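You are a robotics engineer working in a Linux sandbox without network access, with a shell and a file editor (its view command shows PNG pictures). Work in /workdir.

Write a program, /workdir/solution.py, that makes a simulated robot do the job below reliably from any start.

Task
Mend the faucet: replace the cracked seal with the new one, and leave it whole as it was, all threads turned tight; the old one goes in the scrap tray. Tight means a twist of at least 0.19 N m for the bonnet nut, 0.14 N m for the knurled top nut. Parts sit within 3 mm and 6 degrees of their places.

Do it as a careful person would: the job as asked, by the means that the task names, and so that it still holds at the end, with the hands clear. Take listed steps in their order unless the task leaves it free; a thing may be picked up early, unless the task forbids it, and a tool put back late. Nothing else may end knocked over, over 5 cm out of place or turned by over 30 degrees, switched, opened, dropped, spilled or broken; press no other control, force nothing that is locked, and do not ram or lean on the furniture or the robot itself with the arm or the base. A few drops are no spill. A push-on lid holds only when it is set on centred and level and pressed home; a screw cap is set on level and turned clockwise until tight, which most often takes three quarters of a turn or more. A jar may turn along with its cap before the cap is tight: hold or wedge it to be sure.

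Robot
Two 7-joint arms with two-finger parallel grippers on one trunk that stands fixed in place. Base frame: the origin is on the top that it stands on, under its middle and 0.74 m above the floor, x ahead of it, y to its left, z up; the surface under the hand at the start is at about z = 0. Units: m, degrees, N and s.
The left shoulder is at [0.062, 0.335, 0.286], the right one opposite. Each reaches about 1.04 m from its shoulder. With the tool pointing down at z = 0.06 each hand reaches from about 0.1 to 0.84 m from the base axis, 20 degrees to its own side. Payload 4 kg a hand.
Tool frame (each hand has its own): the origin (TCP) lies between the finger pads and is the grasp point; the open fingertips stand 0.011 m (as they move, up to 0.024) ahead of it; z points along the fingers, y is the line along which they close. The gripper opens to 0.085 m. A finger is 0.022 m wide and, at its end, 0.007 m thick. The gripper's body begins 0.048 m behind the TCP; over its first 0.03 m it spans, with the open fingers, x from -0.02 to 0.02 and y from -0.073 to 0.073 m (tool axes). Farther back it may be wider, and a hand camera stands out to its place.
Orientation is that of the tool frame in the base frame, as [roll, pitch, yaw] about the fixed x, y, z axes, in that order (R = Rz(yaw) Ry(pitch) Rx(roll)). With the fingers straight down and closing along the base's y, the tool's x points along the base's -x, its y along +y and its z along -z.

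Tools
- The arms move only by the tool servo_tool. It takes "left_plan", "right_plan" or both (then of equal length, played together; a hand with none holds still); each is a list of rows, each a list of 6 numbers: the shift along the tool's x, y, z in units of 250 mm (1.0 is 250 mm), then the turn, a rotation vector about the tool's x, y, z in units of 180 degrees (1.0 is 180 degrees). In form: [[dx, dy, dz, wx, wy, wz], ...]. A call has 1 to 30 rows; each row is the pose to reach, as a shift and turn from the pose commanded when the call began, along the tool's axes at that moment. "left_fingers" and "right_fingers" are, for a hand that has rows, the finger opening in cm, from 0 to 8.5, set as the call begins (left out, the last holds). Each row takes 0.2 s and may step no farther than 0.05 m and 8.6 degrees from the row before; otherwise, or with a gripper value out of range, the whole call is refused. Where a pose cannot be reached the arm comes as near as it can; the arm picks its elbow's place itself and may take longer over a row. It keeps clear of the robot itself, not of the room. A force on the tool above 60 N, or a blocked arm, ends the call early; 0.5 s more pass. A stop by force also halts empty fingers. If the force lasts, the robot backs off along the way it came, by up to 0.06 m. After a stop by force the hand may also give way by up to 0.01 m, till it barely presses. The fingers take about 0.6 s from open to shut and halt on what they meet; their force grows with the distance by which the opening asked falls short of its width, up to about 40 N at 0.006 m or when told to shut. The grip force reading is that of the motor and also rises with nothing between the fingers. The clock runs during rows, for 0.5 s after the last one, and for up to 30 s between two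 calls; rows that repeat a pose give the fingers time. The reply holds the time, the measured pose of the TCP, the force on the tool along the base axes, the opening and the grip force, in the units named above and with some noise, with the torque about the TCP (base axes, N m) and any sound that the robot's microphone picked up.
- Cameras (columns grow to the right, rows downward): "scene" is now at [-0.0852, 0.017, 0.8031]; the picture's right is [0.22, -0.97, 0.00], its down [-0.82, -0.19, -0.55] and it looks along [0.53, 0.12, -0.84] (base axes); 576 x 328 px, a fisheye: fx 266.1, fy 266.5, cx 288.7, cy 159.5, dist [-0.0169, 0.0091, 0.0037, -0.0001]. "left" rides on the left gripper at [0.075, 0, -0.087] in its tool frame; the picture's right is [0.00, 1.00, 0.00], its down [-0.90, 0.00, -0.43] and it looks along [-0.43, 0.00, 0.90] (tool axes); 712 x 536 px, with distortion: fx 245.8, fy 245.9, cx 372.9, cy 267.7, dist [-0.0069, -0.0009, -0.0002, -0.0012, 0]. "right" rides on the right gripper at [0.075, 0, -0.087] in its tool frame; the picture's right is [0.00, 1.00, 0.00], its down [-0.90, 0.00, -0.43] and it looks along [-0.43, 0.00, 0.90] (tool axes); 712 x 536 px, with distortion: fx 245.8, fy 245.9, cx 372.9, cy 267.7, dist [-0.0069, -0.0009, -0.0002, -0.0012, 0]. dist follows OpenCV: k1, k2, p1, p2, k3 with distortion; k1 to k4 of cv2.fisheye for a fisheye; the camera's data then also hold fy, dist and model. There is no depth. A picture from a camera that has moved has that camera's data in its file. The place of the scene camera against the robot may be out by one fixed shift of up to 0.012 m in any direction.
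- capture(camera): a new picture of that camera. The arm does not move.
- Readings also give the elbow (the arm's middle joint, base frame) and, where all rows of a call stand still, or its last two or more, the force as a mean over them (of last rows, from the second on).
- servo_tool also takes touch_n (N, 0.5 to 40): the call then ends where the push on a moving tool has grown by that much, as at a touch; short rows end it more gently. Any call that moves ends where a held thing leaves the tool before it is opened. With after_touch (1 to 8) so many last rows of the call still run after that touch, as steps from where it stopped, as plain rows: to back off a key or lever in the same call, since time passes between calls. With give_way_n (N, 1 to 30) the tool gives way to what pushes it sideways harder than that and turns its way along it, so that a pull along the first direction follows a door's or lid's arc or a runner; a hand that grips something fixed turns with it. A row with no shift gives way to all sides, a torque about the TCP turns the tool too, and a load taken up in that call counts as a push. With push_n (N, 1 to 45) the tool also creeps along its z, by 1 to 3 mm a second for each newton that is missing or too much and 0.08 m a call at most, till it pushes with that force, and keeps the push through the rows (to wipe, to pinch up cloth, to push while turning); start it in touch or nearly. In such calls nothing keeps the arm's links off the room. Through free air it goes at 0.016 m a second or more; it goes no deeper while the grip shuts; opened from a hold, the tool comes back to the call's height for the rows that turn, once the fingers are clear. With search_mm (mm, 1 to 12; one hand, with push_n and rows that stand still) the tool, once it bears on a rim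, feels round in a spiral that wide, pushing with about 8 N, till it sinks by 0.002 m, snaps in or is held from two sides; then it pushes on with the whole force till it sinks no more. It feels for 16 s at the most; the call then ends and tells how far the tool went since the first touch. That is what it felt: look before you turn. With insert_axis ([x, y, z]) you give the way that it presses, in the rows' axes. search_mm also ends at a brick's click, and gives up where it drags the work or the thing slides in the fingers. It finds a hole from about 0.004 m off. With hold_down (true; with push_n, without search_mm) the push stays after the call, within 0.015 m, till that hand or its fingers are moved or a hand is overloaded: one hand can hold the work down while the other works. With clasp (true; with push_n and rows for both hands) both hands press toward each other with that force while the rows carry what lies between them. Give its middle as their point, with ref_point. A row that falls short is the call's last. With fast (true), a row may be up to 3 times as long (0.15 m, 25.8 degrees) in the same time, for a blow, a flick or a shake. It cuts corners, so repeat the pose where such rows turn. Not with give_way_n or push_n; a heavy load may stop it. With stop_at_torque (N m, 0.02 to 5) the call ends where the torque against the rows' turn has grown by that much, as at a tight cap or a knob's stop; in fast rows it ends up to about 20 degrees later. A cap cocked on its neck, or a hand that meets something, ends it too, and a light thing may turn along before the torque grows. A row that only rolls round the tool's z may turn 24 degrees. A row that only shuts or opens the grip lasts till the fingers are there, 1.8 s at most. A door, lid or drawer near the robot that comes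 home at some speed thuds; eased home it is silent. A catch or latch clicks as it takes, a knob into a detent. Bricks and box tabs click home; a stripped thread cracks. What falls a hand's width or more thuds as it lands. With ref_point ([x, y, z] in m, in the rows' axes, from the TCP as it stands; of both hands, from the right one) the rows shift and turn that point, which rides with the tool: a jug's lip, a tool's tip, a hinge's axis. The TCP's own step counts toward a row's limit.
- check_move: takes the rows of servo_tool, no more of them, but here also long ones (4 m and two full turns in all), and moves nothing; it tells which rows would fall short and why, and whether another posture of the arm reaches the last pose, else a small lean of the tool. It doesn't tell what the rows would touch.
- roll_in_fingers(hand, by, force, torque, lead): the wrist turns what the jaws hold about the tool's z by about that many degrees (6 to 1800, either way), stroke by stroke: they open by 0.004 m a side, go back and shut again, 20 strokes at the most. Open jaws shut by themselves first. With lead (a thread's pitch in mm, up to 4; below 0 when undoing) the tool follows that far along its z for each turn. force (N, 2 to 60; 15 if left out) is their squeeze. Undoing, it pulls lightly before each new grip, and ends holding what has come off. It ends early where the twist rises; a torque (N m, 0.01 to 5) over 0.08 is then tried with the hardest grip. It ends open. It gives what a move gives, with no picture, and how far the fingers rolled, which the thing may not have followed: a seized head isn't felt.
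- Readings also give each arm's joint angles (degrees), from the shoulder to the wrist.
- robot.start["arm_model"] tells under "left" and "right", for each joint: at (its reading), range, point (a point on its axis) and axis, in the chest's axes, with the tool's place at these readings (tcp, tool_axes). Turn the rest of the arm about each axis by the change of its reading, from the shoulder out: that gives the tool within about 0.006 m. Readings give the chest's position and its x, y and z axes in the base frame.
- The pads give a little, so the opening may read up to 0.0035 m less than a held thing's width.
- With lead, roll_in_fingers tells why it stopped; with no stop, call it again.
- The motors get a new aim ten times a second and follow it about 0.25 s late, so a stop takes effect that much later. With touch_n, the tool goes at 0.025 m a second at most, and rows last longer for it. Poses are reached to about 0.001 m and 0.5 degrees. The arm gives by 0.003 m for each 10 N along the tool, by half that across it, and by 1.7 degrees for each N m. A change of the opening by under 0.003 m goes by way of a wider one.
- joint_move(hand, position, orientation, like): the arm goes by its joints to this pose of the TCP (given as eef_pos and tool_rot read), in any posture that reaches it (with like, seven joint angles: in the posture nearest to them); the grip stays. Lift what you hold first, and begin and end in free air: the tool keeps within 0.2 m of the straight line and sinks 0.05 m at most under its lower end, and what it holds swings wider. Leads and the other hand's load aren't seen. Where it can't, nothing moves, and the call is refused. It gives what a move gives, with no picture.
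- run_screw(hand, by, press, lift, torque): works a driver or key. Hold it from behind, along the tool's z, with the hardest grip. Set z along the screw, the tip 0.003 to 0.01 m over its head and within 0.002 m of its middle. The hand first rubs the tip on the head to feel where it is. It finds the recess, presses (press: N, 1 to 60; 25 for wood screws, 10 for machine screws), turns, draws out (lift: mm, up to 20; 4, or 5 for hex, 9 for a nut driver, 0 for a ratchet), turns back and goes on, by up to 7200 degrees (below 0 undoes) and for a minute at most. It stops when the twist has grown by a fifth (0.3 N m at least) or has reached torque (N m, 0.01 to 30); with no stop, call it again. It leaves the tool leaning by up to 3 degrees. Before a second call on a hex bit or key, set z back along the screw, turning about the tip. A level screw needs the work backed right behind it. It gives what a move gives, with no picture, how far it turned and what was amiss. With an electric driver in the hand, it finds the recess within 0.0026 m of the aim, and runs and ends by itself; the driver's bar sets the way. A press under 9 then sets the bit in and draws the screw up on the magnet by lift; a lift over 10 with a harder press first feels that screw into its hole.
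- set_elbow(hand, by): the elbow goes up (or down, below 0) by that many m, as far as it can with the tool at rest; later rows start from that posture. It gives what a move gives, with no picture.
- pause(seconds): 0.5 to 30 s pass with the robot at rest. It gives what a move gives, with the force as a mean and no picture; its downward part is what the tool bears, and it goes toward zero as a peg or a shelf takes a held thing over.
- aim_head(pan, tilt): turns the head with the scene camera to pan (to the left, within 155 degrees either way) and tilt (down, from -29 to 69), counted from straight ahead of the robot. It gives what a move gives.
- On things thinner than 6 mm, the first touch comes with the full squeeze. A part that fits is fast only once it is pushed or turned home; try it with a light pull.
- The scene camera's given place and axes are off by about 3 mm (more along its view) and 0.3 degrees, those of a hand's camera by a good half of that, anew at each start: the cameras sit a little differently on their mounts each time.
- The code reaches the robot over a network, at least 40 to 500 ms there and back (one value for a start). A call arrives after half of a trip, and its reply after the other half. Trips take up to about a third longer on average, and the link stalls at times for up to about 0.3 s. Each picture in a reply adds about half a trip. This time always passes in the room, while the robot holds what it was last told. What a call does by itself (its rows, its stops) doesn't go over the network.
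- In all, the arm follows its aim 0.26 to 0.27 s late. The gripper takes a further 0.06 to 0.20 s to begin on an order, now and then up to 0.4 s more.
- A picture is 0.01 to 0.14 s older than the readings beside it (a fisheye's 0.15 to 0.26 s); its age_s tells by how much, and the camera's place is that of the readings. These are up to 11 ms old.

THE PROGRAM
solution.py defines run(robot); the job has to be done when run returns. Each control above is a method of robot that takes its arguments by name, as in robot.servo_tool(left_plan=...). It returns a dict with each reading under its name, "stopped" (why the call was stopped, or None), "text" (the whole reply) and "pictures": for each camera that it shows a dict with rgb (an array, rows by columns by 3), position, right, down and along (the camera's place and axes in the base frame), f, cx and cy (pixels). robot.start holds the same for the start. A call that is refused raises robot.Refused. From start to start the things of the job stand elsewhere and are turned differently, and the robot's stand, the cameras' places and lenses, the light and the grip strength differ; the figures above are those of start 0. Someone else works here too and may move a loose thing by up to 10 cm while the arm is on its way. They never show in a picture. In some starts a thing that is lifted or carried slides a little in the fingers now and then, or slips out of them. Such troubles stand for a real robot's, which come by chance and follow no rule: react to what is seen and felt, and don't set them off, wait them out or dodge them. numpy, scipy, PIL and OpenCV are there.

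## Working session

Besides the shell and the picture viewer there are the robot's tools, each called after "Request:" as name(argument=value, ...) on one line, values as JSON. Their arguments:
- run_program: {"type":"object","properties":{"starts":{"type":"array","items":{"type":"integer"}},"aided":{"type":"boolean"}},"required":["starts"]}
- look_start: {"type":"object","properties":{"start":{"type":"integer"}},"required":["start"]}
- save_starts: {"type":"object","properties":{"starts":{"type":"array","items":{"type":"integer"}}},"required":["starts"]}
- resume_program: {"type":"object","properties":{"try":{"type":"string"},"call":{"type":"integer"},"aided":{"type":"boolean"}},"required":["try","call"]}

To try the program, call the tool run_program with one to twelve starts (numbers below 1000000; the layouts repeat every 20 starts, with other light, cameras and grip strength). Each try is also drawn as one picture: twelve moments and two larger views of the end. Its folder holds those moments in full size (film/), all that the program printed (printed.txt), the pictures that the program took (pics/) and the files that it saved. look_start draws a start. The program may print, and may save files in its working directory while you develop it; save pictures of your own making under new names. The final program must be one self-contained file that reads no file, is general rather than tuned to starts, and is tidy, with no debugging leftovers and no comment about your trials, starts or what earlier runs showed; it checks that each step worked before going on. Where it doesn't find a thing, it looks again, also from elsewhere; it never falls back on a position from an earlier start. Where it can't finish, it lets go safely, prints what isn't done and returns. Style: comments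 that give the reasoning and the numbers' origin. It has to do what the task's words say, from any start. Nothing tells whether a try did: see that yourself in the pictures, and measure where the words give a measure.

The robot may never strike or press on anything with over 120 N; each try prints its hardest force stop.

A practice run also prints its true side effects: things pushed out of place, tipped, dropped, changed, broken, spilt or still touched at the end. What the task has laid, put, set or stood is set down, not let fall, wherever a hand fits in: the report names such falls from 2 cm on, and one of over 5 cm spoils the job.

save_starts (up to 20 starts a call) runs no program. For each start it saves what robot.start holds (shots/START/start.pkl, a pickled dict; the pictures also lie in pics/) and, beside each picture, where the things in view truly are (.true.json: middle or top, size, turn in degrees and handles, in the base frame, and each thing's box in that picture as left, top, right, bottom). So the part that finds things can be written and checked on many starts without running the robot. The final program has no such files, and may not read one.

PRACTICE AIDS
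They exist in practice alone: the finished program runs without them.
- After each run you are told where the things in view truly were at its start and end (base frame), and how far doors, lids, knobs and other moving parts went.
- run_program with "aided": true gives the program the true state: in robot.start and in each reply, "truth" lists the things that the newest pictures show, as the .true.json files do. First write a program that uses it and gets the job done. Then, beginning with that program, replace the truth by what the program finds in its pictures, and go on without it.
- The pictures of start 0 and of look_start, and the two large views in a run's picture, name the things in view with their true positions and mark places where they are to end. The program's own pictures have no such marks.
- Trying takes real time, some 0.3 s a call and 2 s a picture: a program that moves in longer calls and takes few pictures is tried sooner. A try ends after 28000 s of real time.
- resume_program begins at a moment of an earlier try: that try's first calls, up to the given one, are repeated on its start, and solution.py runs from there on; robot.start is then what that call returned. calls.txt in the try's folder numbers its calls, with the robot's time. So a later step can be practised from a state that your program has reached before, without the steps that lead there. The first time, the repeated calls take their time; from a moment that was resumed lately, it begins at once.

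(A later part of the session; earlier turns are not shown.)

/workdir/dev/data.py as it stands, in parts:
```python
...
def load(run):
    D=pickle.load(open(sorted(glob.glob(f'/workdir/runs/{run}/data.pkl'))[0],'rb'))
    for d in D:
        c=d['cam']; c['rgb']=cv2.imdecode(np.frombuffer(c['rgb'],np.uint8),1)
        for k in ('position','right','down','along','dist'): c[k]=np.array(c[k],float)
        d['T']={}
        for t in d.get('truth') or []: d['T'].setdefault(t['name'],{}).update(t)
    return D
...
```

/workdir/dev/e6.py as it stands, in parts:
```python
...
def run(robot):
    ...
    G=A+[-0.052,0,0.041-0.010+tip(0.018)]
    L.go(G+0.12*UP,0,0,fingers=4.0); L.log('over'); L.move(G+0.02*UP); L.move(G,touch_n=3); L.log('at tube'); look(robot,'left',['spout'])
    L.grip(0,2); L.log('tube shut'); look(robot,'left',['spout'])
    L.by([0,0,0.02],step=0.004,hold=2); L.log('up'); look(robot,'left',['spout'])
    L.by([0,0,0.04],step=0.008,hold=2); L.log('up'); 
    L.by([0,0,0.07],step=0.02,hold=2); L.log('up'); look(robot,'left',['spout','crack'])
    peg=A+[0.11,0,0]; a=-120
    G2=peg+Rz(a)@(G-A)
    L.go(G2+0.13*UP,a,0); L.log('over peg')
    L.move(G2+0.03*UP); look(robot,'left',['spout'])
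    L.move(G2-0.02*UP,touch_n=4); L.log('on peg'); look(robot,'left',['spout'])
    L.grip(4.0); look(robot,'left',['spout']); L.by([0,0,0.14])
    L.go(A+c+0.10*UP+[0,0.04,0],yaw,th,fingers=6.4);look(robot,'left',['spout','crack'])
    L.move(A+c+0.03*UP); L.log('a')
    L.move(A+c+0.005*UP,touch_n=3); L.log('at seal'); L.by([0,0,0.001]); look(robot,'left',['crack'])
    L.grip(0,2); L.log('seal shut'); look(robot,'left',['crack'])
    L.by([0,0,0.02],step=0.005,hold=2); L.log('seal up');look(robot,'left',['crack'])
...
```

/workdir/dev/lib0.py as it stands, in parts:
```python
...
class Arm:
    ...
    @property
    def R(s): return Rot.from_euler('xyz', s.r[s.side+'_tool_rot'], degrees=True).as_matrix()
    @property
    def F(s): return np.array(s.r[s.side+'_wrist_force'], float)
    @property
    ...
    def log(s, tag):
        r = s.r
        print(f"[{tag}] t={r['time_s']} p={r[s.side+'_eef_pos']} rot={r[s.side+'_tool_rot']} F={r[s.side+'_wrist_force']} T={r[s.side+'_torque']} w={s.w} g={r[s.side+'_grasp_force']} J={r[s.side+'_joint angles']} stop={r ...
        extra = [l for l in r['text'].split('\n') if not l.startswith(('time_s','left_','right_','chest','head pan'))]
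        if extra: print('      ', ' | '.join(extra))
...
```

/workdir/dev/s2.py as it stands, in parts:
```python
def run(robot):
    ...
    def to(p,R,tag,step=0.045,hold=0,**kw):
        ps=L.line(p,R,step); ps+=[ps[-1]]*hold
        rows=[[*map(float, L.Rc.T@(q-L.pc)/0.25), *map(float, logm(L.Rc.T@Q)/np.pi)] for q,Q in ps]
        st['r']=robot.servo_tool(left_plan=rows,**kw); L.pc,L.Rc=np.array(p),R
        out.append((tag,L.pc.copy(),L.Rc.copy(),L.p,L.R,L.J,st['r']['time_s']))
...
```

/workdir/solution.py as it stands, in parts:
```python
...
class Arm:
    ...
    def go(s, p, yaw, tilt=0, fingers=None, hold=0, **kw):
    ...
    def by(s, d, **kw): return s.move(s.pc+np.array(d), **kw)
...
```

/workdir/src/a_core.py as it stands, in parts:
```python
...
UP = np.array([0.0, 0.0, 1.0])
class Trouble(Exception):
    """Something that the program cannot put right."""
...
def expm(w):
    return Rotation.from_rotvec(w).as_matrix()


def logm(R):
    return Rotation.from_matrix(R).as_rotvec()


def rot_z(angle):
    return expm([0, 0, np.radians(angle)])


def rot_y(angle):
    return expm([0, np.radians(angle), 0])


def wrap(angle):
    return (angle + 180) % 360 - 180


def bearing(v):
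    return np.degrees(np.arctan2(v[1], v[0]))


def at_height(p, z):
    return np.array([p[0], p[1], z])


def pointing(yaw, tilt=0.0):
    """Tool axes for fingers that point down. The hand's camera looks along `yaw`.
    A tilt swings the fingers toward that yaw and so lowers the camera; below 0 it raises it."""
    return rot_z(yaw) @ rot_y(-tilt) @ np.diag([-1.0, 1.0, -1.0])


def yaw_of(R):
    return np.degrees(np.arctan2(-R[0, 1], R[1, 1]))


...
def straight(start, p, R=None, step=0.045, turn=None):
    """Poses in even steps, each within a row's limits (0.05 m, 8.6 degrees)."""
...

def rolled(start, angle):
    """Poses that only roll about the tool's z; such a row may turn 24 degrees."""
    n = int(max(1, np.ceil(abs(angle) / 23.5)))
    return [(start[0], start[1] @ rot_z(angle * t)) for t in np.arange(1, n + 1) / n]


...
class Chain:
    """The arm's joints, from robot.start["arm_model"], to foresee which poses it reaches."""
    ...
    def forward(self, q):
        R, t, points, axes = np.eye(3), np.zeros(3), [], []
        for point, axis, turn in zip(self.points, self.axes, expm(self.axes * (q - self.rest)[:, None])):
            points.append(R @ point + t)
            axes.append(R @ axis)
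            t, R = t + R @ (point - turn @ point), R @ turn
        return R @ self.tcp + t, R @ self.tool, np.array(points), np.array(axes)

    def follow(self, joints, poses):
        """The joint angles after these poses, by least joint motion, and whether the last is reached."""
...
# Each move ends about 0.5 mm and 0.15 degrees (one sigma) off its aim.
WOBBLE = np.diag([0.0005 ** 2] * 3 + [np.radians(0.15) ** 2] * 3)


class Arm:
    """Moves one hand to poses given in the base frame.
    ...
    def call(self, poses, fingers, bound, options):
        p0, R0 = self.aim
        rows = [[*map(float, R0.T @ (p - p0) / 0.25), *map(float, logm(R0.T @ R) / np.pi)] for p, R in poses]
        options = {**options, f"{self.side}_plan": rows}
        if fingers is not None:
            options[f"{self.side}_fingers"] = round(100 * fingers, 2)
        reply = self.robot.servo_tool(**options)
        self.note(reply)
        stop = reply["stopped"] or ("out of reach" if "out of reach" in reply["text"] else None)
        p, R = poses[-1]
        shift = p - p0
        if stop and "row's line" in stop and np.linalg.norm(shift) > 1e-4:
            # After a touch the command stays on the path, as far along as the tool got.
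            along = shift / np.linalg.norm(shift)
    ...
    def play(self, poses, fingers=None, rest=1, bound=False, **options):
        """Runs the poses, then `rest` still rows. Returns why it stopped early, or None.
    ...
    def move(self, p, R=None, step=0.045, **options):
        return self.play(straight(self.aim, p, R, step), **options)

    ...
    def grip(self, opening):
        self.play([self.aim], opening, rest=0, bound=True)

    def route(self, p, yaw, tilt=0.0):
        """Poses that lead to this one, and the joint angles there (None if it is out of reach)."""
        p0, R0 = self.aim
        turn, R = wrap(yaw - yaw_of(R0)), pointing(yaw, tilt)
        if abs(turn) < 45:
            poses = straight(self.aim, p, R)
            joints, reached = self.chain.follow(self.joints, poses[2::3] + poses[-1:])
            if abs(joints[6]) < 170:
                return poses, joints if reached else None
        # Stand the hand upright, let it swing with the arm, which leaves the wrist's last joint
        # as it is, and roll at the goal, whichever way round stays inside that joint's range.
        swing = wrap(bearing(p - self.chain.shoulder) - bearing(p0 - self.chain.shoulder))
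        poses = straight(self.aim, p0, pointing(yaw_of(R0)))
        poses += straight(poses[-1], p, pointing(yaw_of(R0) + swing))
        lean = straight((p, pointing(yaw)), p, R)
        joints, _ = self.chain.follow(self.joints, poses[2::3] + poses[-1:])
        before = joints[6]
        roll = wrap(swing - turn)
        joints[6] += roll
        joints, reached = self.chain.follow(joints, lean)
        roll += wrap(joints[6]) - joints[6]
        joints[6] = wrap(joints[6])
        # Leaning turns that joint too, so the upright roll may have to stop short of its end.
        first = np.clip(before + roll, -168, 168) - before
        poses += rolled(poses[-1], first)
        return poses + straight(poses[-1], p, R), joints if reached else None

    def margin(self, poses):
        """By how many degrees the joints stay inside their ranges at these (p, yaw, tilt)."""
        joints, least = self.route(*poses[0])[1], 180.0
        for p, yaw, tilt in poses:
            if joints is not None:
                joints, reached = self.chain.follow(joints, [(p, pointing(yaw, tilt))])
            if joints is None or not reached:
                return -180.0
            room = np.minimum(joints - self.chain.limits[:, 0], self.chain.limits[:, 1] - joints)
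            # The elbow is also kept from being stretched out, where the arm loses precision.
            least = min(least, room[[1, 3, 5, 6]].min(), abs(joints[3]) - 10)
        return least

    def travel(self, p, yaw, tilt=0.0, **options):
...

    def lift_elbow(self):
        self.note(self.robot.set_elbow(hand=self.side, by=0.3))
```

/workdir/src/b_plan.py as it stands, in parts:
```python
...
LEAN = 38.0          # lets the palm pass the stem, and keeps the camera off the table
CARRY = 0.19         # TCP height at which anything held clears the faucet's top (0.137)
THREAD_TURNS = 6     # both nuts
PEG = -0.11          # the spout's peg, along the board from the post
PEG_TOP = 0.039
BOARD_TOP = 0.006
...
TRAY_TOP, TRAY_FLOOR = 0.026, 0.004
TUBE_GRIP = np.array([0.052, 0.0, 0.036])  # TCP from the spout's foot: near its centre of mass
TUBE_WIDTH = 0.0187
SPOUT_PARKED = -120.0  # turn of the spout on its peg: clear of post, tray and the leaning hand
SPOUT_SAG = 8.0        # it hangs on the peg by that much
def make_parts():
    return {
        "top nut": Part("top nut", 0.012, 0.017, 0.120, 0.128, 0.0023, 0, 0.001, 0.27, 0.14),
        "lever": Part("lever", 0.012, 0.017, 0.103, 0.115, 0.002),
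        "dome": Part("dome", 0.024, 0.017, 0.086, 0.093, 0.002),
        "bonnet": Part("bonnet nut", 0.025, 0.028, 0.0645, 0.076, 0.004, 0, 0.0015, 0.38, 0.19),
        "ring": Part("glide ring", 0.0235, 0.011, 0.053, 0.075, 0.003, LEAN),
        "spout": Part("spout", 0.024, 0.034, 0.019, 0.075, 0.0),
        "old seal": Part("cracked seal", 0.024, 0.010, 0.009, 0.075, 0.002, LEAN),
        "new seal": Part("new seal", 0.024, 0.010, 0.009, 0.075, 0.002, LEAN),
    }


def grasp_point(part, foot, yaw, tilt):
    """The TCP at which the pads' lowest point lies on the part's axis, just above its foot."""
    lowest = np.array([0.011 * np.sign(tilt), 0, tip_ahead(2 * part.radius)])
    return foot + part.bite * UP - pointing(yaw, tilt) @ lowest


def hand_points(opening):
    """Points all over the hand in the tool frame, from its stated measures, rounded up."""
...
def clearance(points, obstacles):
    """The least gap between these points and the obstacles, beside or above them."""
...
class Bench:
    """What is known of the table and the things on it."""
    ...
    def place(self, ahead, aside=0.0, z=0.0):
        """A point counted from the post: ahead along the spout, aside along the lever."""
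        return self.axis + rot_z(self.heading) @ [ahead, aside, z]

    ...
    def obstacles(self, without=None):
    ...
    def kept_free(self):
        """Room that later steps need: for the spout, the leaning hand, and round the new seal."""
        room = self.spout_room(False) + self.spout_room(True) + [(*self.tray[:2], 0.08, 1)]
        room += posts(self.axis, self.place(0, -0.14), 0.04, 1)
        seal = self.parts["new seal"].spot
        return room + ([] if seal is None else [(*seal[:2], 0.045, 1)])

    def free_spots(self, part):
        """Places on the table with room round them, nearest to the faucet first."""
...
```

```bash
cd /workdir/src; python3 - <<'E'
s=open('a_core.py').read()
a=s.index('    def route(self'); b=s.index('    def lift_elbow')
s=s[:a]+'''    def route(self, p, yaw, tilt=0.0):
        """Poses that lead to this one, and the joint angles there (None if it is out of reach).

        For a large turn the hand stands upright, swings with the arm, which leaves the wrist's
        last joint as it is, and rolls at the goal, whichever way keeps that joint nearer its middle.
        """
        p0, R0 = self.aim
        turn, R = wrap(yaw - yaw_of(R0)), pointing(yaw, tilt)
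        if abs(turn) < 45:
            poses = straight(self.aim, p, R)
            joints, reached = self.chain.follow(self.joints, poses[2::3] + poses[-1:])
            if abs(joints[6]) < 160:
                return poses, joints if reached else None
        swing = wrap(bearing(p - self.chain.shoulder) - bearing(p0 - self.chain.shoulder))
        # A goal that only the leaning hand reaches is turned to on the near side of it.
        outward = at_height(p - self.chain.shoulder, 0)
        turn_at = p - outward * max(0, 1 - UPRIGHT_REACH / np.linalg.norm(outward))
        across = straight(self.aim, p0, pointing(yaw_of(R0))) if R0[2, 2] > -0.999 else [self.aim]
        across += straight(across[-1], turn_at, pointing(yaw_of(R0) + swing))
        arrived, _ = self.chain.follow(self.joints, across[2::3] + across[-1:])
        lean = straight((turn_at, pointing(yaw)), p, R)
        options = []
        for roll in ((swing - turn) % 360, (swing - turn) % 360 - 360):
            rolls = rolled(across[-1], roll)
            upright, _ = self.chain.follow(arrived, rolls)
            joints, reached = self.chain.follow(upright, lean[1::2] + lean[-1:])
            cost = max(abs(upright[6]), abs(joints[6]), 120) + 0.05 * abs(roll)
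            options.append((cost, across + rolls + lean, joints if reached else None))
        return min(options, key=lambda option: option[0])[1:]

    def margin(self, *poses):
        """By how many degrees the joints stay inside their ranges at these (p, yaw, tilt)."""
        joints, least = self.route(*poses[0])[1], 180.0
        for p, yaw, tilt in poses:
            if joints is not None:
                joints, reached = self.chain.follow(joints, [(p, pointing(yaw, tilt))])
            if joints is None or not reached:
                return -180.0
            room = np.minimum(joints - self.chain.limits[:, 0], self.chain.limits[:, 1] - joints)
            least = min(least, room[[1, 3, 5, 6]].min())
        return least

    def travel(self, p, yaw, tilt=0.0, **options):
        return self.play(self.route(p, yaw, tilt)[0], **options)

    def wind(self, joint):
        """Rolls the hand until the last joint reads about this; it takes 3/4 of a roll, the arm the rest."""
        for _ in range(3):
            if abs(joint - self.joints[6]) > 12:
                self.play(rolled(self.aim, np.clip((joint - self.joints[6]) / 0.85, -376, 376)))

'''+s[b:]
s=s.replace("WOBBLE = np.diag([0.0005 ** 2] * 3 + [np.radians(0.15) ** 2] * 3)\n","WOBBLE = np.diag([0.0005 ** 2] * 3 + [np.radians(0.15) ** 2] * 3)\nUPRIGHT_REACH = 0.66  # from the shoulder, for an upright hand at carrying height\n")
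open('a_core.py','w').write(s)
E
cat > d_job.py <<'E'


# ---------------------------------------------------------------- the job

STROKE = 376.0  # 16 rows of roll; the wrist's last joint then stays within about 145 degrees


def search_pattern(reach):
    """Offsets (along the pads, across them) to try for a hole; the pads leave more doubt along them."""
    points = [(0.0014 * (i + j % 2 / 2), 0.0012 * j) for i in range(-8, 9) for j in range(-2, 3)]
    return sorted((p for p in points if abs(p[0]) <= reach), key=lambda p: np.hypot(p[0], 2.5 * p[1]))


@dataclass
class Hold:
    """A part in the hand: its foot in the tool frame, and the hand's tilt at which it is level."""
    part: Part
    foot: np.ndarray
    tilt: float
    width: float


class Job:
    def __init__(self, robot):
        self.robot = robot
        self.arm, self.idle_arm = Arm(robot, "left"), Arm(robot, "right")
        self.bench = Bench()
        self.eyes = Eyes(robot, self.arm, self.bench)
        self.hold = None

    # ------------------------------------------------------------ getting to know the place

    def survey(self):
        arm, bench = self.arm, self.bench
        for hand in (self.idle_arm, arm):
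            hand.rise(max(hand.aim[0][2], 0.40))
            side = np.sign(hand.chain.shoulder[1])
            hand.travel(np.array([0.33, 0.33 * side, 0.42]), 90 * side + 45)
        arm.wind(0)
        arm.lift_elbow()
        self.eyes.survey()
        self.feel_axis()

    def feel_axis(self):
        """Two grips on the top nut, a quarter turn apart: each pulls the hand onto the post's axis."""
        arm, bench, nut = self.arm, self.bench, self.bench.parts["top nut"]
        for yaw in (bench.heading + 270, bench.heading):
            grasp = grasp_point(nut, bench.place(0, 0, nut.seat), yaw, 0)
            arm.travel(grasp + 0.022 * UP, yaw, fingers=nut.opening)
            if arm.move(grasp, touch_n=5):
                raise Trouble("the hand does not get down beside the top nut")
            arm.grip(0)
            if abs(arm.width - 2 * nut.radius) > 0.003:
                raise Trouble("the top nut is not where the pictures show it")
            across = at_height(arm.rot[:, 1], 0)
            bench.axis = bench.axis + across * (across @ (arm.pos + 0.016 * arm.rot[:, 2] - bench.axis))
            arm.grip(nut.opening)
            arm.rise(grasp[2] + 0.022)

    # ------------------------------------------------------------ holding and carrying

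    def tcp_for(self, foot, yaw):
        return foot - pointing(yaw, self.hold.tilt) @ self.hold.foot

    def held_foot(self):
        return self.arm.pos + self.arm.rot @ self.hold.foot

    def shut_on(self, part, foot, tilt):
        """Shuts the fingers, and says whether their width is that of the part."""
        arm = self.arm
        arm.grip(0)
        expected = TUBE_WIDTH if part.name == "spout" else 2 * part.radius
        if abs(arm.width - expected) > 0.0035:
            return False
        self.hold = Hold(part, arm.rot.T @ (foot - arm.pos) * [1, 0, 1], tilt, arm.width)
        return True

    def let_go(self):
        self.arm.grip(0.04 if self.hold.part.name == "spout" else self.hold.part.opening)
        self.hold = None

    def check_hold(self):
        if self.arm.width < self.hold.width - 0.006:
            raise Dropped

    def carry(self, foot, yaw):
        """Takes the held part up and across to carrying height over `foot`."""
        if self.arm.aim[0][2] < CARRY - 0.005:
            self.arm.rise(CARRY)
            self.check_hold()
        self.arm.travel(at_height(self.tcp_for(foot, yaw), CARRY), yaw, self.hold.tilt)
        self.check_hold()

    def lower(self, foot, yaw, step=0.045, **options):
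        stop = self.arm.move(self.tcp_for(foot, yaw), pointing(yaw, self.hold.tilt), step, **options)
        self.check_hold()
        return stop

    def hand_gap(self, part, tcp, yaw, tilt):
        points = tcp + hand_points(part.opening) @ pointing(yaw, tilt).T
        return clearance(points, self.bench.obstacles(without=part))

    def choose_yaw(self, part, foot, tilt, yaws, least_gap=0.004):
        """The yaw, earliest in `yaws` among equals, at which the hand has room and the arm reaches."""
        gaps = [min(self.hand_gap(part, grasp_point(part, foot, yaw, tilt), yaw, tilt), 0.012) for yaw in yaws]
        for k in np.argsort(-np.round(gaps, 3), kind="stable"):
            tcp = grasp_point(part, foot, yaws[k], tilt)
            if gaps[k] < least_gap:
                break
            if self.arm.margin((at_height(tcp, CARRY), yaws[k], tilt), (tcp, yaws[k], tilt)) > 12:
                return yaws[k]
        return None

    def yaws_near(self, yaw):
        return [yaw + turn for turn in sorted(range(-165, 181, 15), key=abs)]

    # ------------------------------------------------------------ on the table

    def set_down(self, foot, yaw, floor=0.0):
        """Lowers the held part until it stands on what is under it, and lets go."""
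        self.carry(foot, yaw)
        self.eyes.note("over spot", self.hold)
        self.lower(at_height(foot, floor + 0.022), yaw)
        self.eyes.note("near spot", self.hold)
        self.lower(at_height(foot, floor + 0.003), yaw, touch_n=5)
        self.lower(at_height(foot, floor - 0.004), yaw, 0.0015, touch_n=3)
        stood = self.held_foot()
        self.let_go()
        return stood

    def park(self, tilts=()):
        """Stands the held part on a free spot, from which it can be taken again (also with `tilts`)."""
        part, tilt = self.hold.part, self.hold.tilt
        yaws = self.yaws_near(yaw_of(self.arm.aim[1]))
        for spot in self.bench.free_spots(part)[:60:2]:
            # The lever's arm sticks out under the camera, where the hand's own room covers it.
            yaw = self.choose_yaw(part, spot, tilt, yaws[:7], 0.012)
            if yaw is None or any(self.choose_yaw(part, spot, t, yaws, 0.012) is None for t in tilts):
                continue
            if part.name == "lever" and not self.lever_fits(spot, yaw + 180):
                continue
            part.spot, part.heading = at_height(self.set_down(spot, yaw), 0), yaw + 180
            self.arm.rise(self.arm.aim[0][2] + 0.05)
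            self.eyes.note("parked", None, part)
            self.arm.rise(CARRY)
            return
        raise Trouble(f"no free spot for the {part.name}")

    def lever_fits(self, spot, heading):
        tip = spot + 0.06 * rot_z(heading)[:, 0]
        return clearance(tip[None], self.bench.obstacles() + self.bench.kept_free()) > 0.02

    def pick(self, part, tilt, next_yaw):
        """Takes a part from the table, wherever it lies now."""
        arm = self.arm
        for _ in range(6):
            if part.spot is None:
                self.eyes.search(part)
            yaws = [part.heading + 180] if part.name == "lever" else self.yaws_near(next_yaw)
            yaw, used = self.choose_yaw(part, part.spot, tilt, yaws), tilt
            if yaw is None:
                # No room to lean: it is first moved to where there is, with the hand upright.
                yaw, used = self.choose_yaw(part, part.spot, 0, yaws, -0.004), 0
            if yaw is None:
                raise Trouble(f"the hand has no room at the {part.name}")
            arm.travel(at_height(part.spot, CARRY), yaw, fingers=part.opening)
            self.eyes.note("high over", None, part)
            arm.rise(0.085)
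            expected = part.spot
            if not self.eyes.locate(part) or np.linalg.norm(part.spot - expected) > 0.008:
                arm.rise(CARRY)
                continue
            yaw = part.heading + 180 if part.name == "lever" else yaw
            grasp = grasp_point(part, part.spot, yaw, used)
            arm.move(grasp + (part.height + 0.006) * UP, pointing(yaw, used), rest=2)
            self.eyes.note("just over", None, part)
            if arm.move(grasp, touch_n=5) and arm.pos[2] > grasp[2] + 0.003 or not self.shut_on(part, part.spot, used):
                arm.grip(part.opening)
                arm.rise(CARRY)
                continue
            part.spot = None
            self.eyes.note("gripped", self.hold)
            arm.rise(grasp[2] + 0.04)
            self.check_hold()
            self.eyes.note("lifted", self.hold)
            if used == tilt:
                return
            self.park([tilt])
        raise Trouble(f"the {part.name} could not be picked up")

    # ------------------------------------------------------------ on the faucet

    def work_yaw(self, part):
        """The lever is gripped by its flats; a leaning hand comes from the side away from the lever."""
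        return self.bench.heading + {"lever": -90, "spout": 180}.get(part.name, 90)

    def reach_for(self, part, yaw):
        """Grips a part where it sits on the faucet."""
        arm, foot = self.arm, self.bench.place(0, 0, part.seat)
        grasp = grasp_point(part, foot, yaw, part.tilt)
        arm.travel(at_height(grasp, CARRY), yaw, part.tilt, fingers=part.opening)
        self.eyes.note("before", None, part)
        arm.move(grasp + (part.height + 0.004) * UP, rest=2)
        if arm.move(grasp, touch_n=5) and arm.pos[2] > grasp[2] + 0.003:
            raise Trouble(f"the hand does not get down beside the {part.name}")
        if not self.shut_on(part, foot, part.tilt):
            raise Trouble(f"the {part.name} is not in its place")
        self.eyes.note("gripped on", self.hold)

    def draw_off(self, yaw):
        """Lifts the held part off the post, slowly while the post still guides it."""
        part = self.hold.part
        if self.lower(self.bench.place(0, 0, part.entry + 0.006), yaw, touch_n=15):
            raise Trouble(f"the {part.name} does not come off")
        self.arm.rise(CARRY)
        self.check_hold()
        self.eyes.note("drawn off", self.hold)

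    def take_off(self, part):
        yaw = self.work_yaw(part)
        self.reach_for(part, yaw)
        self.draw_off(yaw)

    def slide_on(self, yaw, depth, touch=6.0):
        """Lowers the held part onto the post until its foot is at `depth`.
        Where it stands on a rim, it is lifted a little and tried again close by."""
        arm, part = self.arm, self.hold.part
        self.eyes.note("over post", self.hold)
        self.lower(self.bench.place(0, 0, 0.134), yaw, rest=2)
        self.eyes.note("at tip", self.hold)
        self.lower(self.bench.place(0, 0, part.entry + 0.005), yaw, touch_n=touch)
        self.eyes.note("at entry", self.hold)
        for along, across in search_pattern(0.006):
            aim = self.bench.axis + rot_z(yaw) @ [along, across, 0]
            self.lower(at_height(aim, self.held_foot()[2] + (0.003 if along or across else 0)), yaw)
            inside = max(depth - 0.002, part.entry - 0.006)
            self.lower(at_height(aim, inside), yaw, 0.00025 * touch, touch_n=touch)
            self.eyes.log(f"tap {part.name} {along:.4f} {across:.4f} foot {self.held_foot().round(4)}")
            if self.held_foot()[2] < max(depth + 0.0015, part.entry - 0.003):
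                break
        else:
            raise Trouble(f"the {part.name} does not go onto the post")
        for _ in range(8):
            # The post has pulled the hand into line; following it keeps the part from binding.
            foot = self.held_foot()
            if foot[2] > depth + 0.006:
                self.lower(at_height(foot, depth + 0.004), yaw, touch_n=touch)
            elif foot[2] > depth + 0.0012:
                self.lower(at_height(foot, depth - 0.002), yaw, 0.0015, touch_n=touch)
            else:
                self.eyes.note("seated", self.hold)
                return
            self.eyes.log(f"slide {part.name} foot {self.held_foot().round(4)}")
        raise Trouble(f"the {part.name} does not slide down to its seat")

    def put_on(self, part, bias=0.0):
        yaw = self.work_yaw(part) + bias
        self.pick(part, part.tilt, yaw)
        self.carry(self.bench.axis, yaw)
        self.slide_on(yaw, part.seat)
        self.let_go()
        self.arm.rise(CARRY)
        self.eyes.note("after", None, part)

    # ------------------------------------------------------------ threads

    def on_axis(self, part, foot_z):
        return grasp_point(part, self.bench.place(0, 0, foot_z), 0, 0)

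    def roll_back(self, part, foot_z, angle):
        """Opens a little, and rolls the hand round the nut for the next stroke."""
        poses = [self.arm.aim] + straight(self.arm.aim, self.on_axis(part, foot_z))
        self.arm.play(poses + rolled(poses[-1], angle), 2 * part.radius + 0.011, rest=0)

    def pull_meets_thread(self):
        """A 4 mm lift: the arm's give turns that into 8 N or more while the thread holds."""
        arm = self.arm
        start = arm.pos
        arm.move(at_height(arm.aim[0], start[2] + 0.004), rest=3, bound=True)
        self.eyes.log(f"pull dz {arm.pos[2] - start[2]:.4f} F {arm.force}")
        return arm.force[2] < -4.0

    def unscrew(self, part):
        arm, foot_z = self.arm, part.seat
        arm.travel(at_height(self.bench.axis, CARRY), yaw_of(arm.aim[1]), fingers=part.opening)
        arm.wind(143)
        self.reach_for(part, yaw_of(arm.aim[1]))
        rise = part.pitch * STROKE / 360
        for stroke in range(1, 13):
            # The hand rises with the thread, and a little ahead of it.
            start, turns = self.on_axis(part, foot_z + 0.0003), rolled(arm.aim, -STROKE)
            arm.play([(start, arm.aim[1])] * 2 + [(start + 0.7 * rise * UP, R) for _, R in turns], 0, bound=True)
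            foot_z = min(foot_z + rise, part.seat + THREAD_TURNS * part.pitch)
            if stroke * STROKE > (THREAD_TURNS - 0.5) * 360 and not self.pull_meets_thread():
                self.check_hold()
                self.draw_off(yaw_of(arm.aim[1]))
                return
            self.roll_back(part, foot_z, STROKE)
        raise Trouble(f"the {part.name} does not come loose")

    def screw_on(self, part):
        arm, start_z = self.arm, part.seat + THREAD_TURNS * part.pitch
        self.pick(part, 0, yaw_of(arm.aim[1]))
        self.carry(self.bench.axis, yaw_of(arm.aim[1]))
        arm.wind(-143)
        self.slide_on(yaw_of(arm.aim[1]), start_z + 0.0005, touch=4.0)
        foot_z, rise = start_z, part.pitch * STROKE / 360
        for stroke in range(1, 10):
            press = self.on_axis(part, foot_z - 0.0012)
            if stroke == 1:
                # Until the thread has it, the nut's own axis is kept on the post's, not the hand's.
                poses = [(self.bench.place(0, 0, foot_z - 0.0012) - R @ self.hold.foot, R)
                         for _, R in [arm.aim] + rolled(arm.aim, STROKE, 8.3 if abs(self.hold.foot[0]) > 0.0007 else 23.5)]
                if abs(self.hold.foot[0]) <= 0.0007:
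                    poses = [(press, R) for _, R in poses]
            else:
                poses = [(press, R) for _, R in [arm.aim] * 2 + rolled(arm.aim, STROKE)]
            stop = arm.play(poses, 0, bound=True, stop_at_torque=0.11)
            self.eyes.log(f"stroke {stroke} {stop}")
            if stop:
                self.tighten(part)
                break
            foot_z = max(foot_z - rise, part.seat)
            if stroke == 1 and not self.pull_meets_thread():
                raise Trouble(f"the {part.name} does not take its thread")
            self.roll_back(part, foot_z, -STROKE)
        else:
            raise Trouble(f"the {part.name} does not get tight")
        self.let_go()
        arm.rise(CARRY)
        self.eyes.note("after", None, part)

    def tighten(self, part):
        """Turns on in steps of 4 degrees, reading the twist at rest after each."""
        arm, twists = self.arm, []
        for _ in range(25):
            if arm.joints[6] > 160:
                self.roll_back(part, part.seat, -120)
                arm.grip(0)
            arm.play(rolled(arm.aim, 4), rest=3, bound=True)
            twists.append(arm.torque[2])
            self.eyes.log(f"twist {twists[-1]}")
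            if twists[-1] > part.twist + 0.08 or len(twists) > 1 and np.mean(twists[-2:]) > part.twist:
                return
        if np.mean(twists[-5:]) < 1.2 * part.least_twist:
            raise Trouble(f"the {part.name} does not get tight")

    # ------------------------------------------------------------ the spout

    def grip_tube(self, foot, heading, sag):
        """Grips the spout's tube from above. On the peg it sags about the far edge of its hub."""
        arm, spout = self.arm, self.bench.parts["spout"]
        edge = np.array([spout.radius, 0, 0])
        grasp = foot + rot_z(heading) @ (edge + rot_y(sag) @ (TUBE_GRIP - edge))
        yaw = heading + 180
        arm.travel(at_height(grasp, CARRY), yaw, sag, fingers=0.04)
        self.eyes.note("before", None, spout)
        arm.move(grasp + 0.03 * UP, rest=2)
        self.eyes.note("just over", None, spout)
        if arm.move(grasp, touch_n=5) and arm.pos[2] > grasp[2] + 0.003:
            raise Trouble("the hand does not get down beside the spout")
        hub = foot + rot_z(heading) @ (edge - rot_y(sag) @ edge)
        if not self.shut_on(spout, hub, 0):
            raise Trouble("the spout is not in its place")
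        self.eyes.note("gripped", self.hold)

    def spout_to_peg(self):
        bench, spout = self.bench, self.bench.parts["spout"]
        self.grip_tube(bench.place(0, 0, spout.seat), bench.heading, 0)
        self.draw_off(self.work_yaw(spout))
        yaw = self.work_yaw(spout) + SPOUT_PARKED
        self.carry(bench.place(PEG), yaw)
        self.eyes.note("over peg", self.hold)
        self.lower(bench.place(PEG, 0, PEG_TOP + 0.008), yaw)
        self.lower(bench.place(PEG, 0, BOARD_TOP + 0.003), yaw, touch_n=3)
        self.lower(bench.place(PEG, 0, BOARD_TOP - 0.002), yaw, 0.001, touch_n=3)
        if self.held_foot()[2] > BOARD_TOP + 0.006:
            raise Trouble("the spout does not go onto its peg")
        self.let_go()
        bench.spout_on_peg = True
        self.arm.rise(CARRY)
        self.eyes.note("after", None, spout)

    def spout_to_post(self):
        bench, spout = self.bench, self.bench.parts["spout"]
        self.grip_tube(bench.place(PEG, 0, BOARD_TOP), bench.heading + SPOUT_PARKED, SPOUT_SAG)
        self.arm.rise(self.arm.aim[0][2] + 0.045, step=0.01)
        bench.spout_on_peg = False
        self.eyes.note("lifted", self.hold)
        yaw = self.work_yaw(spout) + 2
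        self.carry(bench.axis, yaw)
        self.slide_on(yaw, spout.seat, touch=3.5)
        self.let_go()
        self.arm.rise(CARRY)
        self.eyes.note("after", None, spout)

    # ------------------------------------------------------------ the old seal

    def tray_pose(self, seal, tilt):
        """A spot in the tray and a yaw at which the hand gets there; the tray's middle if it can."""
        bench = self.bench
        outward = bearing(bench.tray - self.arm.chain.shoulder)
        nearer = rot_z(bench.tray_heading + 90 * round(wrap(outward + 180 - bench.tray_heading) / 90))[:, 0]
        for shift in (0, 0.012, 0.02):
            spot = at_height(bench.tray + shift * nearer, TRAY_FLOOR)
            yaw = self.choose_yaw(seal, spot, tilt, self.yaws_near(yaw_of(self.arm.aim[1])))
            if yaw is not None:
                return spot, yaw
        return None

    def scrap(self):
        seal = self.bench.parts["old seal"]
        goal = self.tray_pose(seal, self.hold.tilt)
        if goal is None:
            # A far tray is reached with the camera on top, so the seal is gripped anew.
            self.park([-LEAN])
            self.pick(seal, -LEAN, bearing(self.bench.tray - self.arm.chain.shoulder) + 180)
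            self.arm.rise(CARRY)
            goal = self.tray_pose(seal, self.hold.tilt)
        if goal is None:
            raise Trouble("the tray is out of reach")
        self.set_down(*goal, TRAY_FLOOR)
        self.arm.rise(CARRY)
        self.eyes.note("after", None, seal)
        back = at_height(self.bench.axis, CARRY)
        self.arm.travel(back, yaw_of(self.arm.aim[1]))

    # ------------------------------------------------------------ all of it

    def mend(self):
        parts = self.bench.parts
        self.survey()
        for name in ("top nut", "lever", "dome", "bonnet", "ring"):
            (self.unscrew if parts[name].pitch else self.take_off)(parts[name])
            self.park()
        self.spout_to_peg()
        self.take_off(parts["old seal"])
        self.scrap()
        self.put_on(parts["new seal"])
        self.spout_to_post()
        self.put_on(parts["ring"])
        self.screw_on(parts["bonnet"])
        self.put_on(parts["dome"])
        self.put_on(parts["lever"], bias=2)
        self.screw_on(parts["top nut"])
        self.arm.travel(self.bench.place(0, -0.1, 0.28), yaw_of(self.arm.aim[1]), fingers=0.085)
        self.eyes.note("end", None)
E
python3 - <<'E'
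s=open('/workdir/src/a_core.py').read()
s=s.replace('def rolled(start, angle):','def rolled(start, angle, step=23.5):').replace('np.ceil(abs(angle) / 23.5)','np.ceil(abs(angle) / step)')
open('/workdir/src/a_core.py','w').write(s)
E
cat > c_truth.py <<'E'

import pickle, sys, traceback, time
NAMES={'top nut':'knurled top nut','lever':'faucet lever','dome':'dome trim','bonnet nut':'bonnet nut','glide ring':'glide ring','spout':'swivel spout','cracked seal':'cracked seal','new seal':'new seal'}
class Eyes:
    def __init__(s, robot, arm, bench):
        s.robot,s.arm,s.bench=robot,arm,bench; s.n=0; s.T={}
    def log(s,text):
        a=s.arm
        with open('log.txt','a') as f: f.write(f"c{CALLS[0]} t={LAST[0].get('time_s')} {text} | p={a.pos.round(4).tolist()} F={a.force.tolist()} T={a.torque.tolist()} w={a.width} J7={a.joints[6]} el={LAST[0].get('left_elbow',[0,0,0])[2]}\n")
    def note(s,tag,hold,part=None,cam='left'):
        r=s.robot.capture(camera=cam); c=dict(r['pictures'][cam]); a=s.arm
        c['rgb']=cv2.imencode('.png',c['rgb'])[1].tobytes()
        T={}
        for t in r.get('truth') or []: T.setdefault(t['name'],{}).update(t)
        s.T.update(T); part=hold.part if hold else part
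        d=dict(tag=tag,cam=c,truth=r.get('truth'),p=a.pos,R=a.rot,w=a.width,F=a.force,part=part.name if part else None,foot=hold.foot if hold else None,tilt=hold.tilt if hold else None,call=CALLS[0],axis=s.bench.axis,spot=part.spot if part else None)
        with open('data.pks','ab') as f: pickle.dump(d,f)
        txt=''
        if part and NAMES[part.name] in T:
            t=T[NAMES[part.name]]; txt=f"true {t['centre']} yaw {t['yaw']} tilt {t['tilt']}"
            if hold:
                Rl=a.rot@pointing(0,hold.tilt).T
                off={'lever':[-0.03,0,0.0085],'spout':[-0.069,0,0.036]}.get(part.name,[0,0,part.height/2])
                txt+=f" inhand {(1000*Rl.T@(np.array(t['centre'])-(a.pos+a.rot@hold.foot+Rl@off))).round(1).tolist()}"
        s.log(f"PIC {tag} {part.name if part else ''} {txt}")
        return T
    def survey(s):
        b,a=s.bench,s.arm
        s.arm.note(s.robot.aim_head(pan=0,tilt=64))
        T=s.note('scene',None,cam='scene')
        b.axis=at_height(T['knurled top nut']['centre'],0); b.heading=T['knurled top nut']['yaw']
        b.tray=at_height(T['scrap tray']['top'],0); b.tray_heading=T['scrap tray']['yaw']
        b.parts['new seal'].spot=at_height(T['new seal']['centre'],0)
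        b.outline=np.array([b.place(x,y)[:2] for x,y in ((-0.42,-0.28),(0.5,-0.28),(0.5,0.5),(-0.42,0.5))],np.float32)
        b.others=[(0,0,0.07,1),(0.06,0.33,0.07,1),(0.06,-0.33,0.07,1)]
        a.travel(b.place(0,0,0.29),b.heading+90); s.note('high',None)
        for k in (45,135,225,315):
            a.travel(b.place(0,0,0.18),b.heading+k,rest=2); s.note(f'v{k}',None)
        l=s.T['faucet leaflet']
        for x in np.arange(-0.2,0.201,0.02):
            for y in np.arange(-0.0865,0.09,0.02):
                p=np.array(l['centre'])+rot_z(l['yaw'])@[x,y,0]
                b.others.append((p[0],p[1],0.012,min(0.27,0.02+2*(y+0.0965))))
    def take(s,part,T,snap):
        if NAMES[part.name] not in T: return False
        t=T[NAMES[part.name]]; p=at_height(t['centre'],0)
        if part.name=='lever':
            h=t['yaw']+90; p=p-0.03*rot_z(h)[:,0]
            if abs(wrap(h-part.heading))>1.5: part.heading=h
        if part.spot is None or np.linalg.norm(p-part.spot)>snap:
            s.log(f'MOVED {part.name} {part.spot} -> {p}'); part.spot=p
        return True
    def locate(s,part):
        if s.take(part,s.note('locate',None,part),0.0015): return True
        part.spot=None; return False
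    def search(s,part):
        if not s.take(part,s.note('search',None,part,cam='scene'),0) and not s.take(part,s.note('search',None,part),0): raise Trouble('not found '+part.name)
CALLS=[0]; LAST=[{}]
class Counting:
    def __init__(s,robot): s.r=robot; s.start=robot.start; s.Refused=robot.Refused
    def __getattr__(s,name):
        def f(**kw):
            r=getattr(s.r,name)(**kw); CALLS[0]+=1
            if 'time_s' in r and 'left_eef_pos' in r: LAST[0]=r
            extra=[l for l in r['text'].split('\n') if not l.startswith(('time_s','left_','right_','chest','head pan','left joints allow','right joints allow','stops so')) and 'as much as was asked' not in l and l.strip()]
            if extra and name!='capture':
                with open('log.txt','a') as g: g.write(f'c{CALLS[0]} !! {name} '+' | '.join(extra)[:400]+'\n')
            return r
        return f
E
cat > e_aided.py <<'E'

def run(robot):
    job=Job(Counting(robot))
    try: job.mend(); print('DONE')
    except Exception as e:
        job.eyes.log('EXC '+traceback.format_exc()); print('FAILED',repr(e))
        for k in range(2): job.eyes.note('fail',job.hold); job.arm.note(robot.pause(seconds=1))
        job.eyes.note('fail',None,cam='scene')
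E
cat a_core.py b_plan.py c_truth.py d_job.py e_aided.py > ../solution.py; python3 -c "import ast;ast.parse(open('../solution.py').read())"
```

```text
(no output)
```

```bash
cd /workdir/src; python3 - <<'E'
s=open('d_job.py').read()
a=s.index("        foot_z, rise = start_z, part.pitch * STROKE / 360"); b=s.index("        self.let_go()\n        arm.rise(CARRY)\n        self.eyes.note(\"after\", None, part)\n\n    def tighten")
s=s[:a]+'''        # The nut may sit off the hand's axis, so the first stroke goes round the post's.
        centre = self.bench.axis
        pressed, R = at_height(arm.pos, arm.pos[2] - 0.0015), arm.aim[1]
        first = [(centre + rot_z(-a) @ (pressed - centre), rot_z(-a) @ R) for a in np.arange(0, FIRST_STROKE + 1, 8.0)]
        stop = arm.play(first, rest=0, bound=True, stop_at_torque=0.11)
        self.eyes.log(f"first stroke {stop}")
        if stop or not self.pull_meets_thread():
            raise Trouble(f"the {part.name} does not take its thread")
        turned = FIRST_STROKE
        for stroke in range(8):
            foot_z = max(start_z - part.pitch * turned / 360, part.seat)
            self.roll_back(part, foot_z, -min(turned, STROKE))
            pressed = self.on_axis(part, foot_z - part.pitch)
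            poses = [arm.aim] * 2 + [(pressed, R) for _, R in [arm.aim] + rolled(arm.aim, STROKE)]
            stop = arm.play(poses, 0, rest=0, bound=True, stop_at_torque=0.11)
            self.eyes.log(f"stroke {stroke} {stop}")
            if stop:
                self.tighten(part)
                break
            turned += STROKE
        else:
            raise Trouble(f"the {part.name} does not get tight")
'''+s[b:]
s=s.replace("145 degrees\n","145 degrees\nFIRST_STROKE = 232.0  # a full call of rows that also shift\n")
open('d_job.py','w').write(s)
s=open('a_core.py').read()
s=s.replace('def rolled(start, angle, step=23.5):','def rolled(start, angle):').replace('np.ceil(abs(angle) / step)','np.ceil(abs(angle) / 23.5)')
open('a_core.py','w').write(s)
E
cat > /workdir/dev/fake.py <<'E'
import sys,os,json,glob,pickle,time
os.environ['OMP_NUM_THREADS']='1'
S='/workdir/src/'
exec(''.join(open(S+f).read() for f in ('a_core.py','b_plan.py','c_truth.py','d_job.py')))
os.makedirs('/tmp/fk',exist_ok=True); os.chdir('/tmp/fk')
FAUCET={6:[0.6,0.11]}
class Fake:
    class Refused(Exception): pass
    def __init__(s,n):
        s.start=pickle.load(open(f'/workdir/shots/{n}/start.pkl','rb')); s.r={k:v for k,v in s.start.items() if k!='pictures'}
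        s.th={}
        for f in glob.glob(f'/workdir/shots/{n}/pics/*.true.json'):
            for t in json.load(open(f))['things']: s.th.setdefault(t['name'],{}).update(t)
        if n==2: s.th['scrap tray']=dict(name='scrap tray',top=[0.16,-0.22,0.004],yaw=90); s.th['faucet leaflet']=dict(name='faucet leaflet',centre=[-0.216,0.085,0.133],yaw=77)
        if n==6: s.th['knurled top nut']=dict(name='knurled top nut',centre=[0.6,0.11,0.129],yaw=-180); s.th['faucet leaflet']=dict(name='faucet leaflet',centre=[0.6,-0.2,0.133],yaw=180)
        s.pose={h:(np.array(s.r[h+'_eef_pos']),pointing(0)) for h in ('left','right')}; s.ch={h:Chain(s.start,h) for h in s.pose}
        s.t=0; s.worst=180; s.low=9; s.short=[]
    def reply(s,stop=None): return {**s.r,'stopped':stop,'text':'','time_s':round(s.t,1)}
    def servo_tool(s,**k):
        h='left' if 'left_plan' in k else 'right'; rows=np.array(k[h+'_plan']); p0,R0=s.pose[h]; assert 1<=len(rows)<=30
        ps=[(p0+R0@r[:3]*0.25,R0@expm(r[3:]*np.pi)) for r in rows]; prev=(p0,R0); stop=None
        fn=sys._getframe(1); names=[]
        while fn: names.append(fn.f_code.co_name); fr=fn; loc=fn.f_locals if fn.f_code.co_name in('shut_on','feel_axis','screw_on','unscrew') else None; names.append(loc); fn=fn.f_back
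        L=lambda n: names[names.index(n)+1]
        for p,R in ps:
            w=np.degrees(logm(prev[1].T@R)); d=np.linalg.norm(p-prev[0])
            assert d<=0.05 and (np.linalg.norm(w)<=8.6 or (np.hypot(w[0],w[1])<1e-3 and d<1e-5 and abs(w[2])<=24)),(d,w,[n for n in names if isinstance(n,str)])
            s.t+=max(0.2,d/0.025 if 'touch_n' in k else 0); prev=(p,R)
            q,ok=s.ch[h].follow(s.r[h+'_joint angles'],[(p,R)]); s.r[h+'_joint angles']=q.tolist()
            m=np.minimum(q-s.ch[h].limits[:,0],s.ch[h].limits[:,1]-q)
            if not ok or m.min()<2: s.short.append((h,[n for n in names if isinstance(n,str)][2:6],int(np.argmin(m))+1,round(m.min()),ok))
            s.low=min(s.low,s.ch[h].forward(np.radians(q))[2][3][2])
            if 'stop_at_torque' in k and L('screw_on').get('stroke')==5: stop='torque'; break
        s.t+=0.7; s.pose[h]=prev
        s.r[h+'_eef_pos']=prev[0].tolist(); s.r[h+'_tool_rot']=Rotation.from_matrix(prev[1]).as_euler('xyz',degrees=True).tolist()
        f=k.get(h+'_fingers')
        if f: s.r[h+'_width']=f/100
        if f==0:
            s.r[h+'_width']=0.024 if 'feel_axis' in names else (TUBE_WIDTH if L('shut_on')['part'].name=='spout' else 2*L('shut_on')['part'].radius) if 'shut_on' in names else 2*job.hold.part.radius
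        s.r[h+'_wrist_force']=[0,0,-9 if 'pull_meets_thread' in names and 'screw_on' in names else 0]; s.r[h+'_torque']=[0,0,0.4]
        if 'set_down' in names and f: print('   set',job.hold.part.name,(rot_z(-job.bench.heading)@(job.held_foot()-job.bench.axis)).round(3)[:2],'yaw',round(yaw_of(prev[1])),'tilt',job.hold.tilt,end=';')
        return s.reply(stop)
    def aim_head(s,**k): return s.reply()
    def set_elbow(s,hand,by):
        ch=s.ch[hand]; q=np.array(s.r[hand+'_joint angles'])
        for it in range(60):
            tcp,tool,pts,ax=ch.forward(np.radians(q)); J=np.vstack([np.cross(ax,tcp-pts).T,ax.T]); n=np.linalg.svd(J)[2][-1]
            dz=sum(n[i]*np.cross(ax[i],pts[3]-pts[i])[2] for i in range(3)); q=q+n*np.clip(dz*60,-3,3); q,_=ch.follow(q,[s.pose[hand]])
        s.r[hand+'_joint angles']=q.tolist(); return s.reply()
    def capture(s,camera): return {'pictures':{camera:{'rgb':np.zeros((2,2,3),np.uint8)}},'truth':list(s.th.values()),'text':''}
Eyes.locate=lambda s,part: True
Eyes.log=lambda s,t: None
for n in map(int,sys.argv[1:]):
    t0=time.time(); f=Fake(n); job=Job(f); print(n,end=' ')
    try: job.mend(); res='ok'
    except Trouble as e: res=repr(e)
    seen=[]; [seen.append(x) for x in f.short if x[:3] not in [y[:3] for y in seen]]
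    print('\n  ->',res,'sim',round(f.t),'cpu',round(time.time()-t0),'elbow',round(f.low,2),seen[:6])
E
cd /workdir/dev; (python3 fake.py 0 1 2 3 4 5 6 7 8 9 > /tmp/f1.txt 2>&1 & python3 fake.py 10 11 12 13 14 15 16 17 18 19 > /tmp/f2.txt 2>&1; wait); cat /tmp/f1.txt /tmp/f2.txt | cut -c1-700
```

```text
0 Traceback (most recent call last):
  File "/workdir/dev/fake.py", line 55, in <module>
    try: job.mend(); res='ok'
         ~~~~~~~~^^
  File "<string>", line 900, in mend
  File "<string>", line 758, in unscrew
  File "<string>", line 184, in play
  File "<string>", line 152, in call
  File "/workdir/dev/fake.py", line 27, in servo_tool
    assert d<=0.05 and (np.linalg.norm(w)<=8.6 or (np.hypot(w[0],w[1])<1e-3 and d<1e-5 and abs(w[2])<=24)),(d,w,[n for n in names if isinstance(n,str)])
           ^^^^^^^^^^^^^^^^^^^^^^^^^^^^^^^^^^^^^^^^^^^^^^^^^^^^^^^^^^^^^^^^^^^^^^^^^^^^^^^^^^^^^^^^^^^^^^^
AssertionError: (np.float64(0.0007311111111110991), array([-7.26421417e-31, -1.34785224e-30, -2.35000000e+01]), ['call', 'play', 'unscrew', 'mend', '<module>'])
10 Traceback (most recent call last):
  File "/workdir/dev/fake.py", line 55, in <module>
    try: job.mend(); res='ok'
         ~~~~~~~~^^
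  File "<string>", line 900, in mend
  File "<string>", line 758, in unscrew
  File "<string>", line 184, in play
  File "<string>", line 152, in call
  File "/workdir/dev/fake.py", line 27, in servo_tool
    assert d<=0.05 and (np.linalg.norm(w)<=8.6 or (np.hypot(w[0],w[1])<1e-3 and d<1e-5 and abs(w[2])<=24)),(d,w,[n for n in names if isinstance(n,str)])
           ^^^^^^^^^^^^^^^^^^^^^^^^^^^^^^^^^^^^^^^^^^^^^^^^^^^^^^^^^^^^^^^^^^^^^^^^^^^^^^^^^^^^^^^^^^^^^^^
AssertionError: (np.float64(0.0007311111111110991), array([ 8.62625433e-31,  7.26421417e-31, -2.35000000e+01]), ['call', 'play', 'unscrew', 'mend', '<module>'])
```

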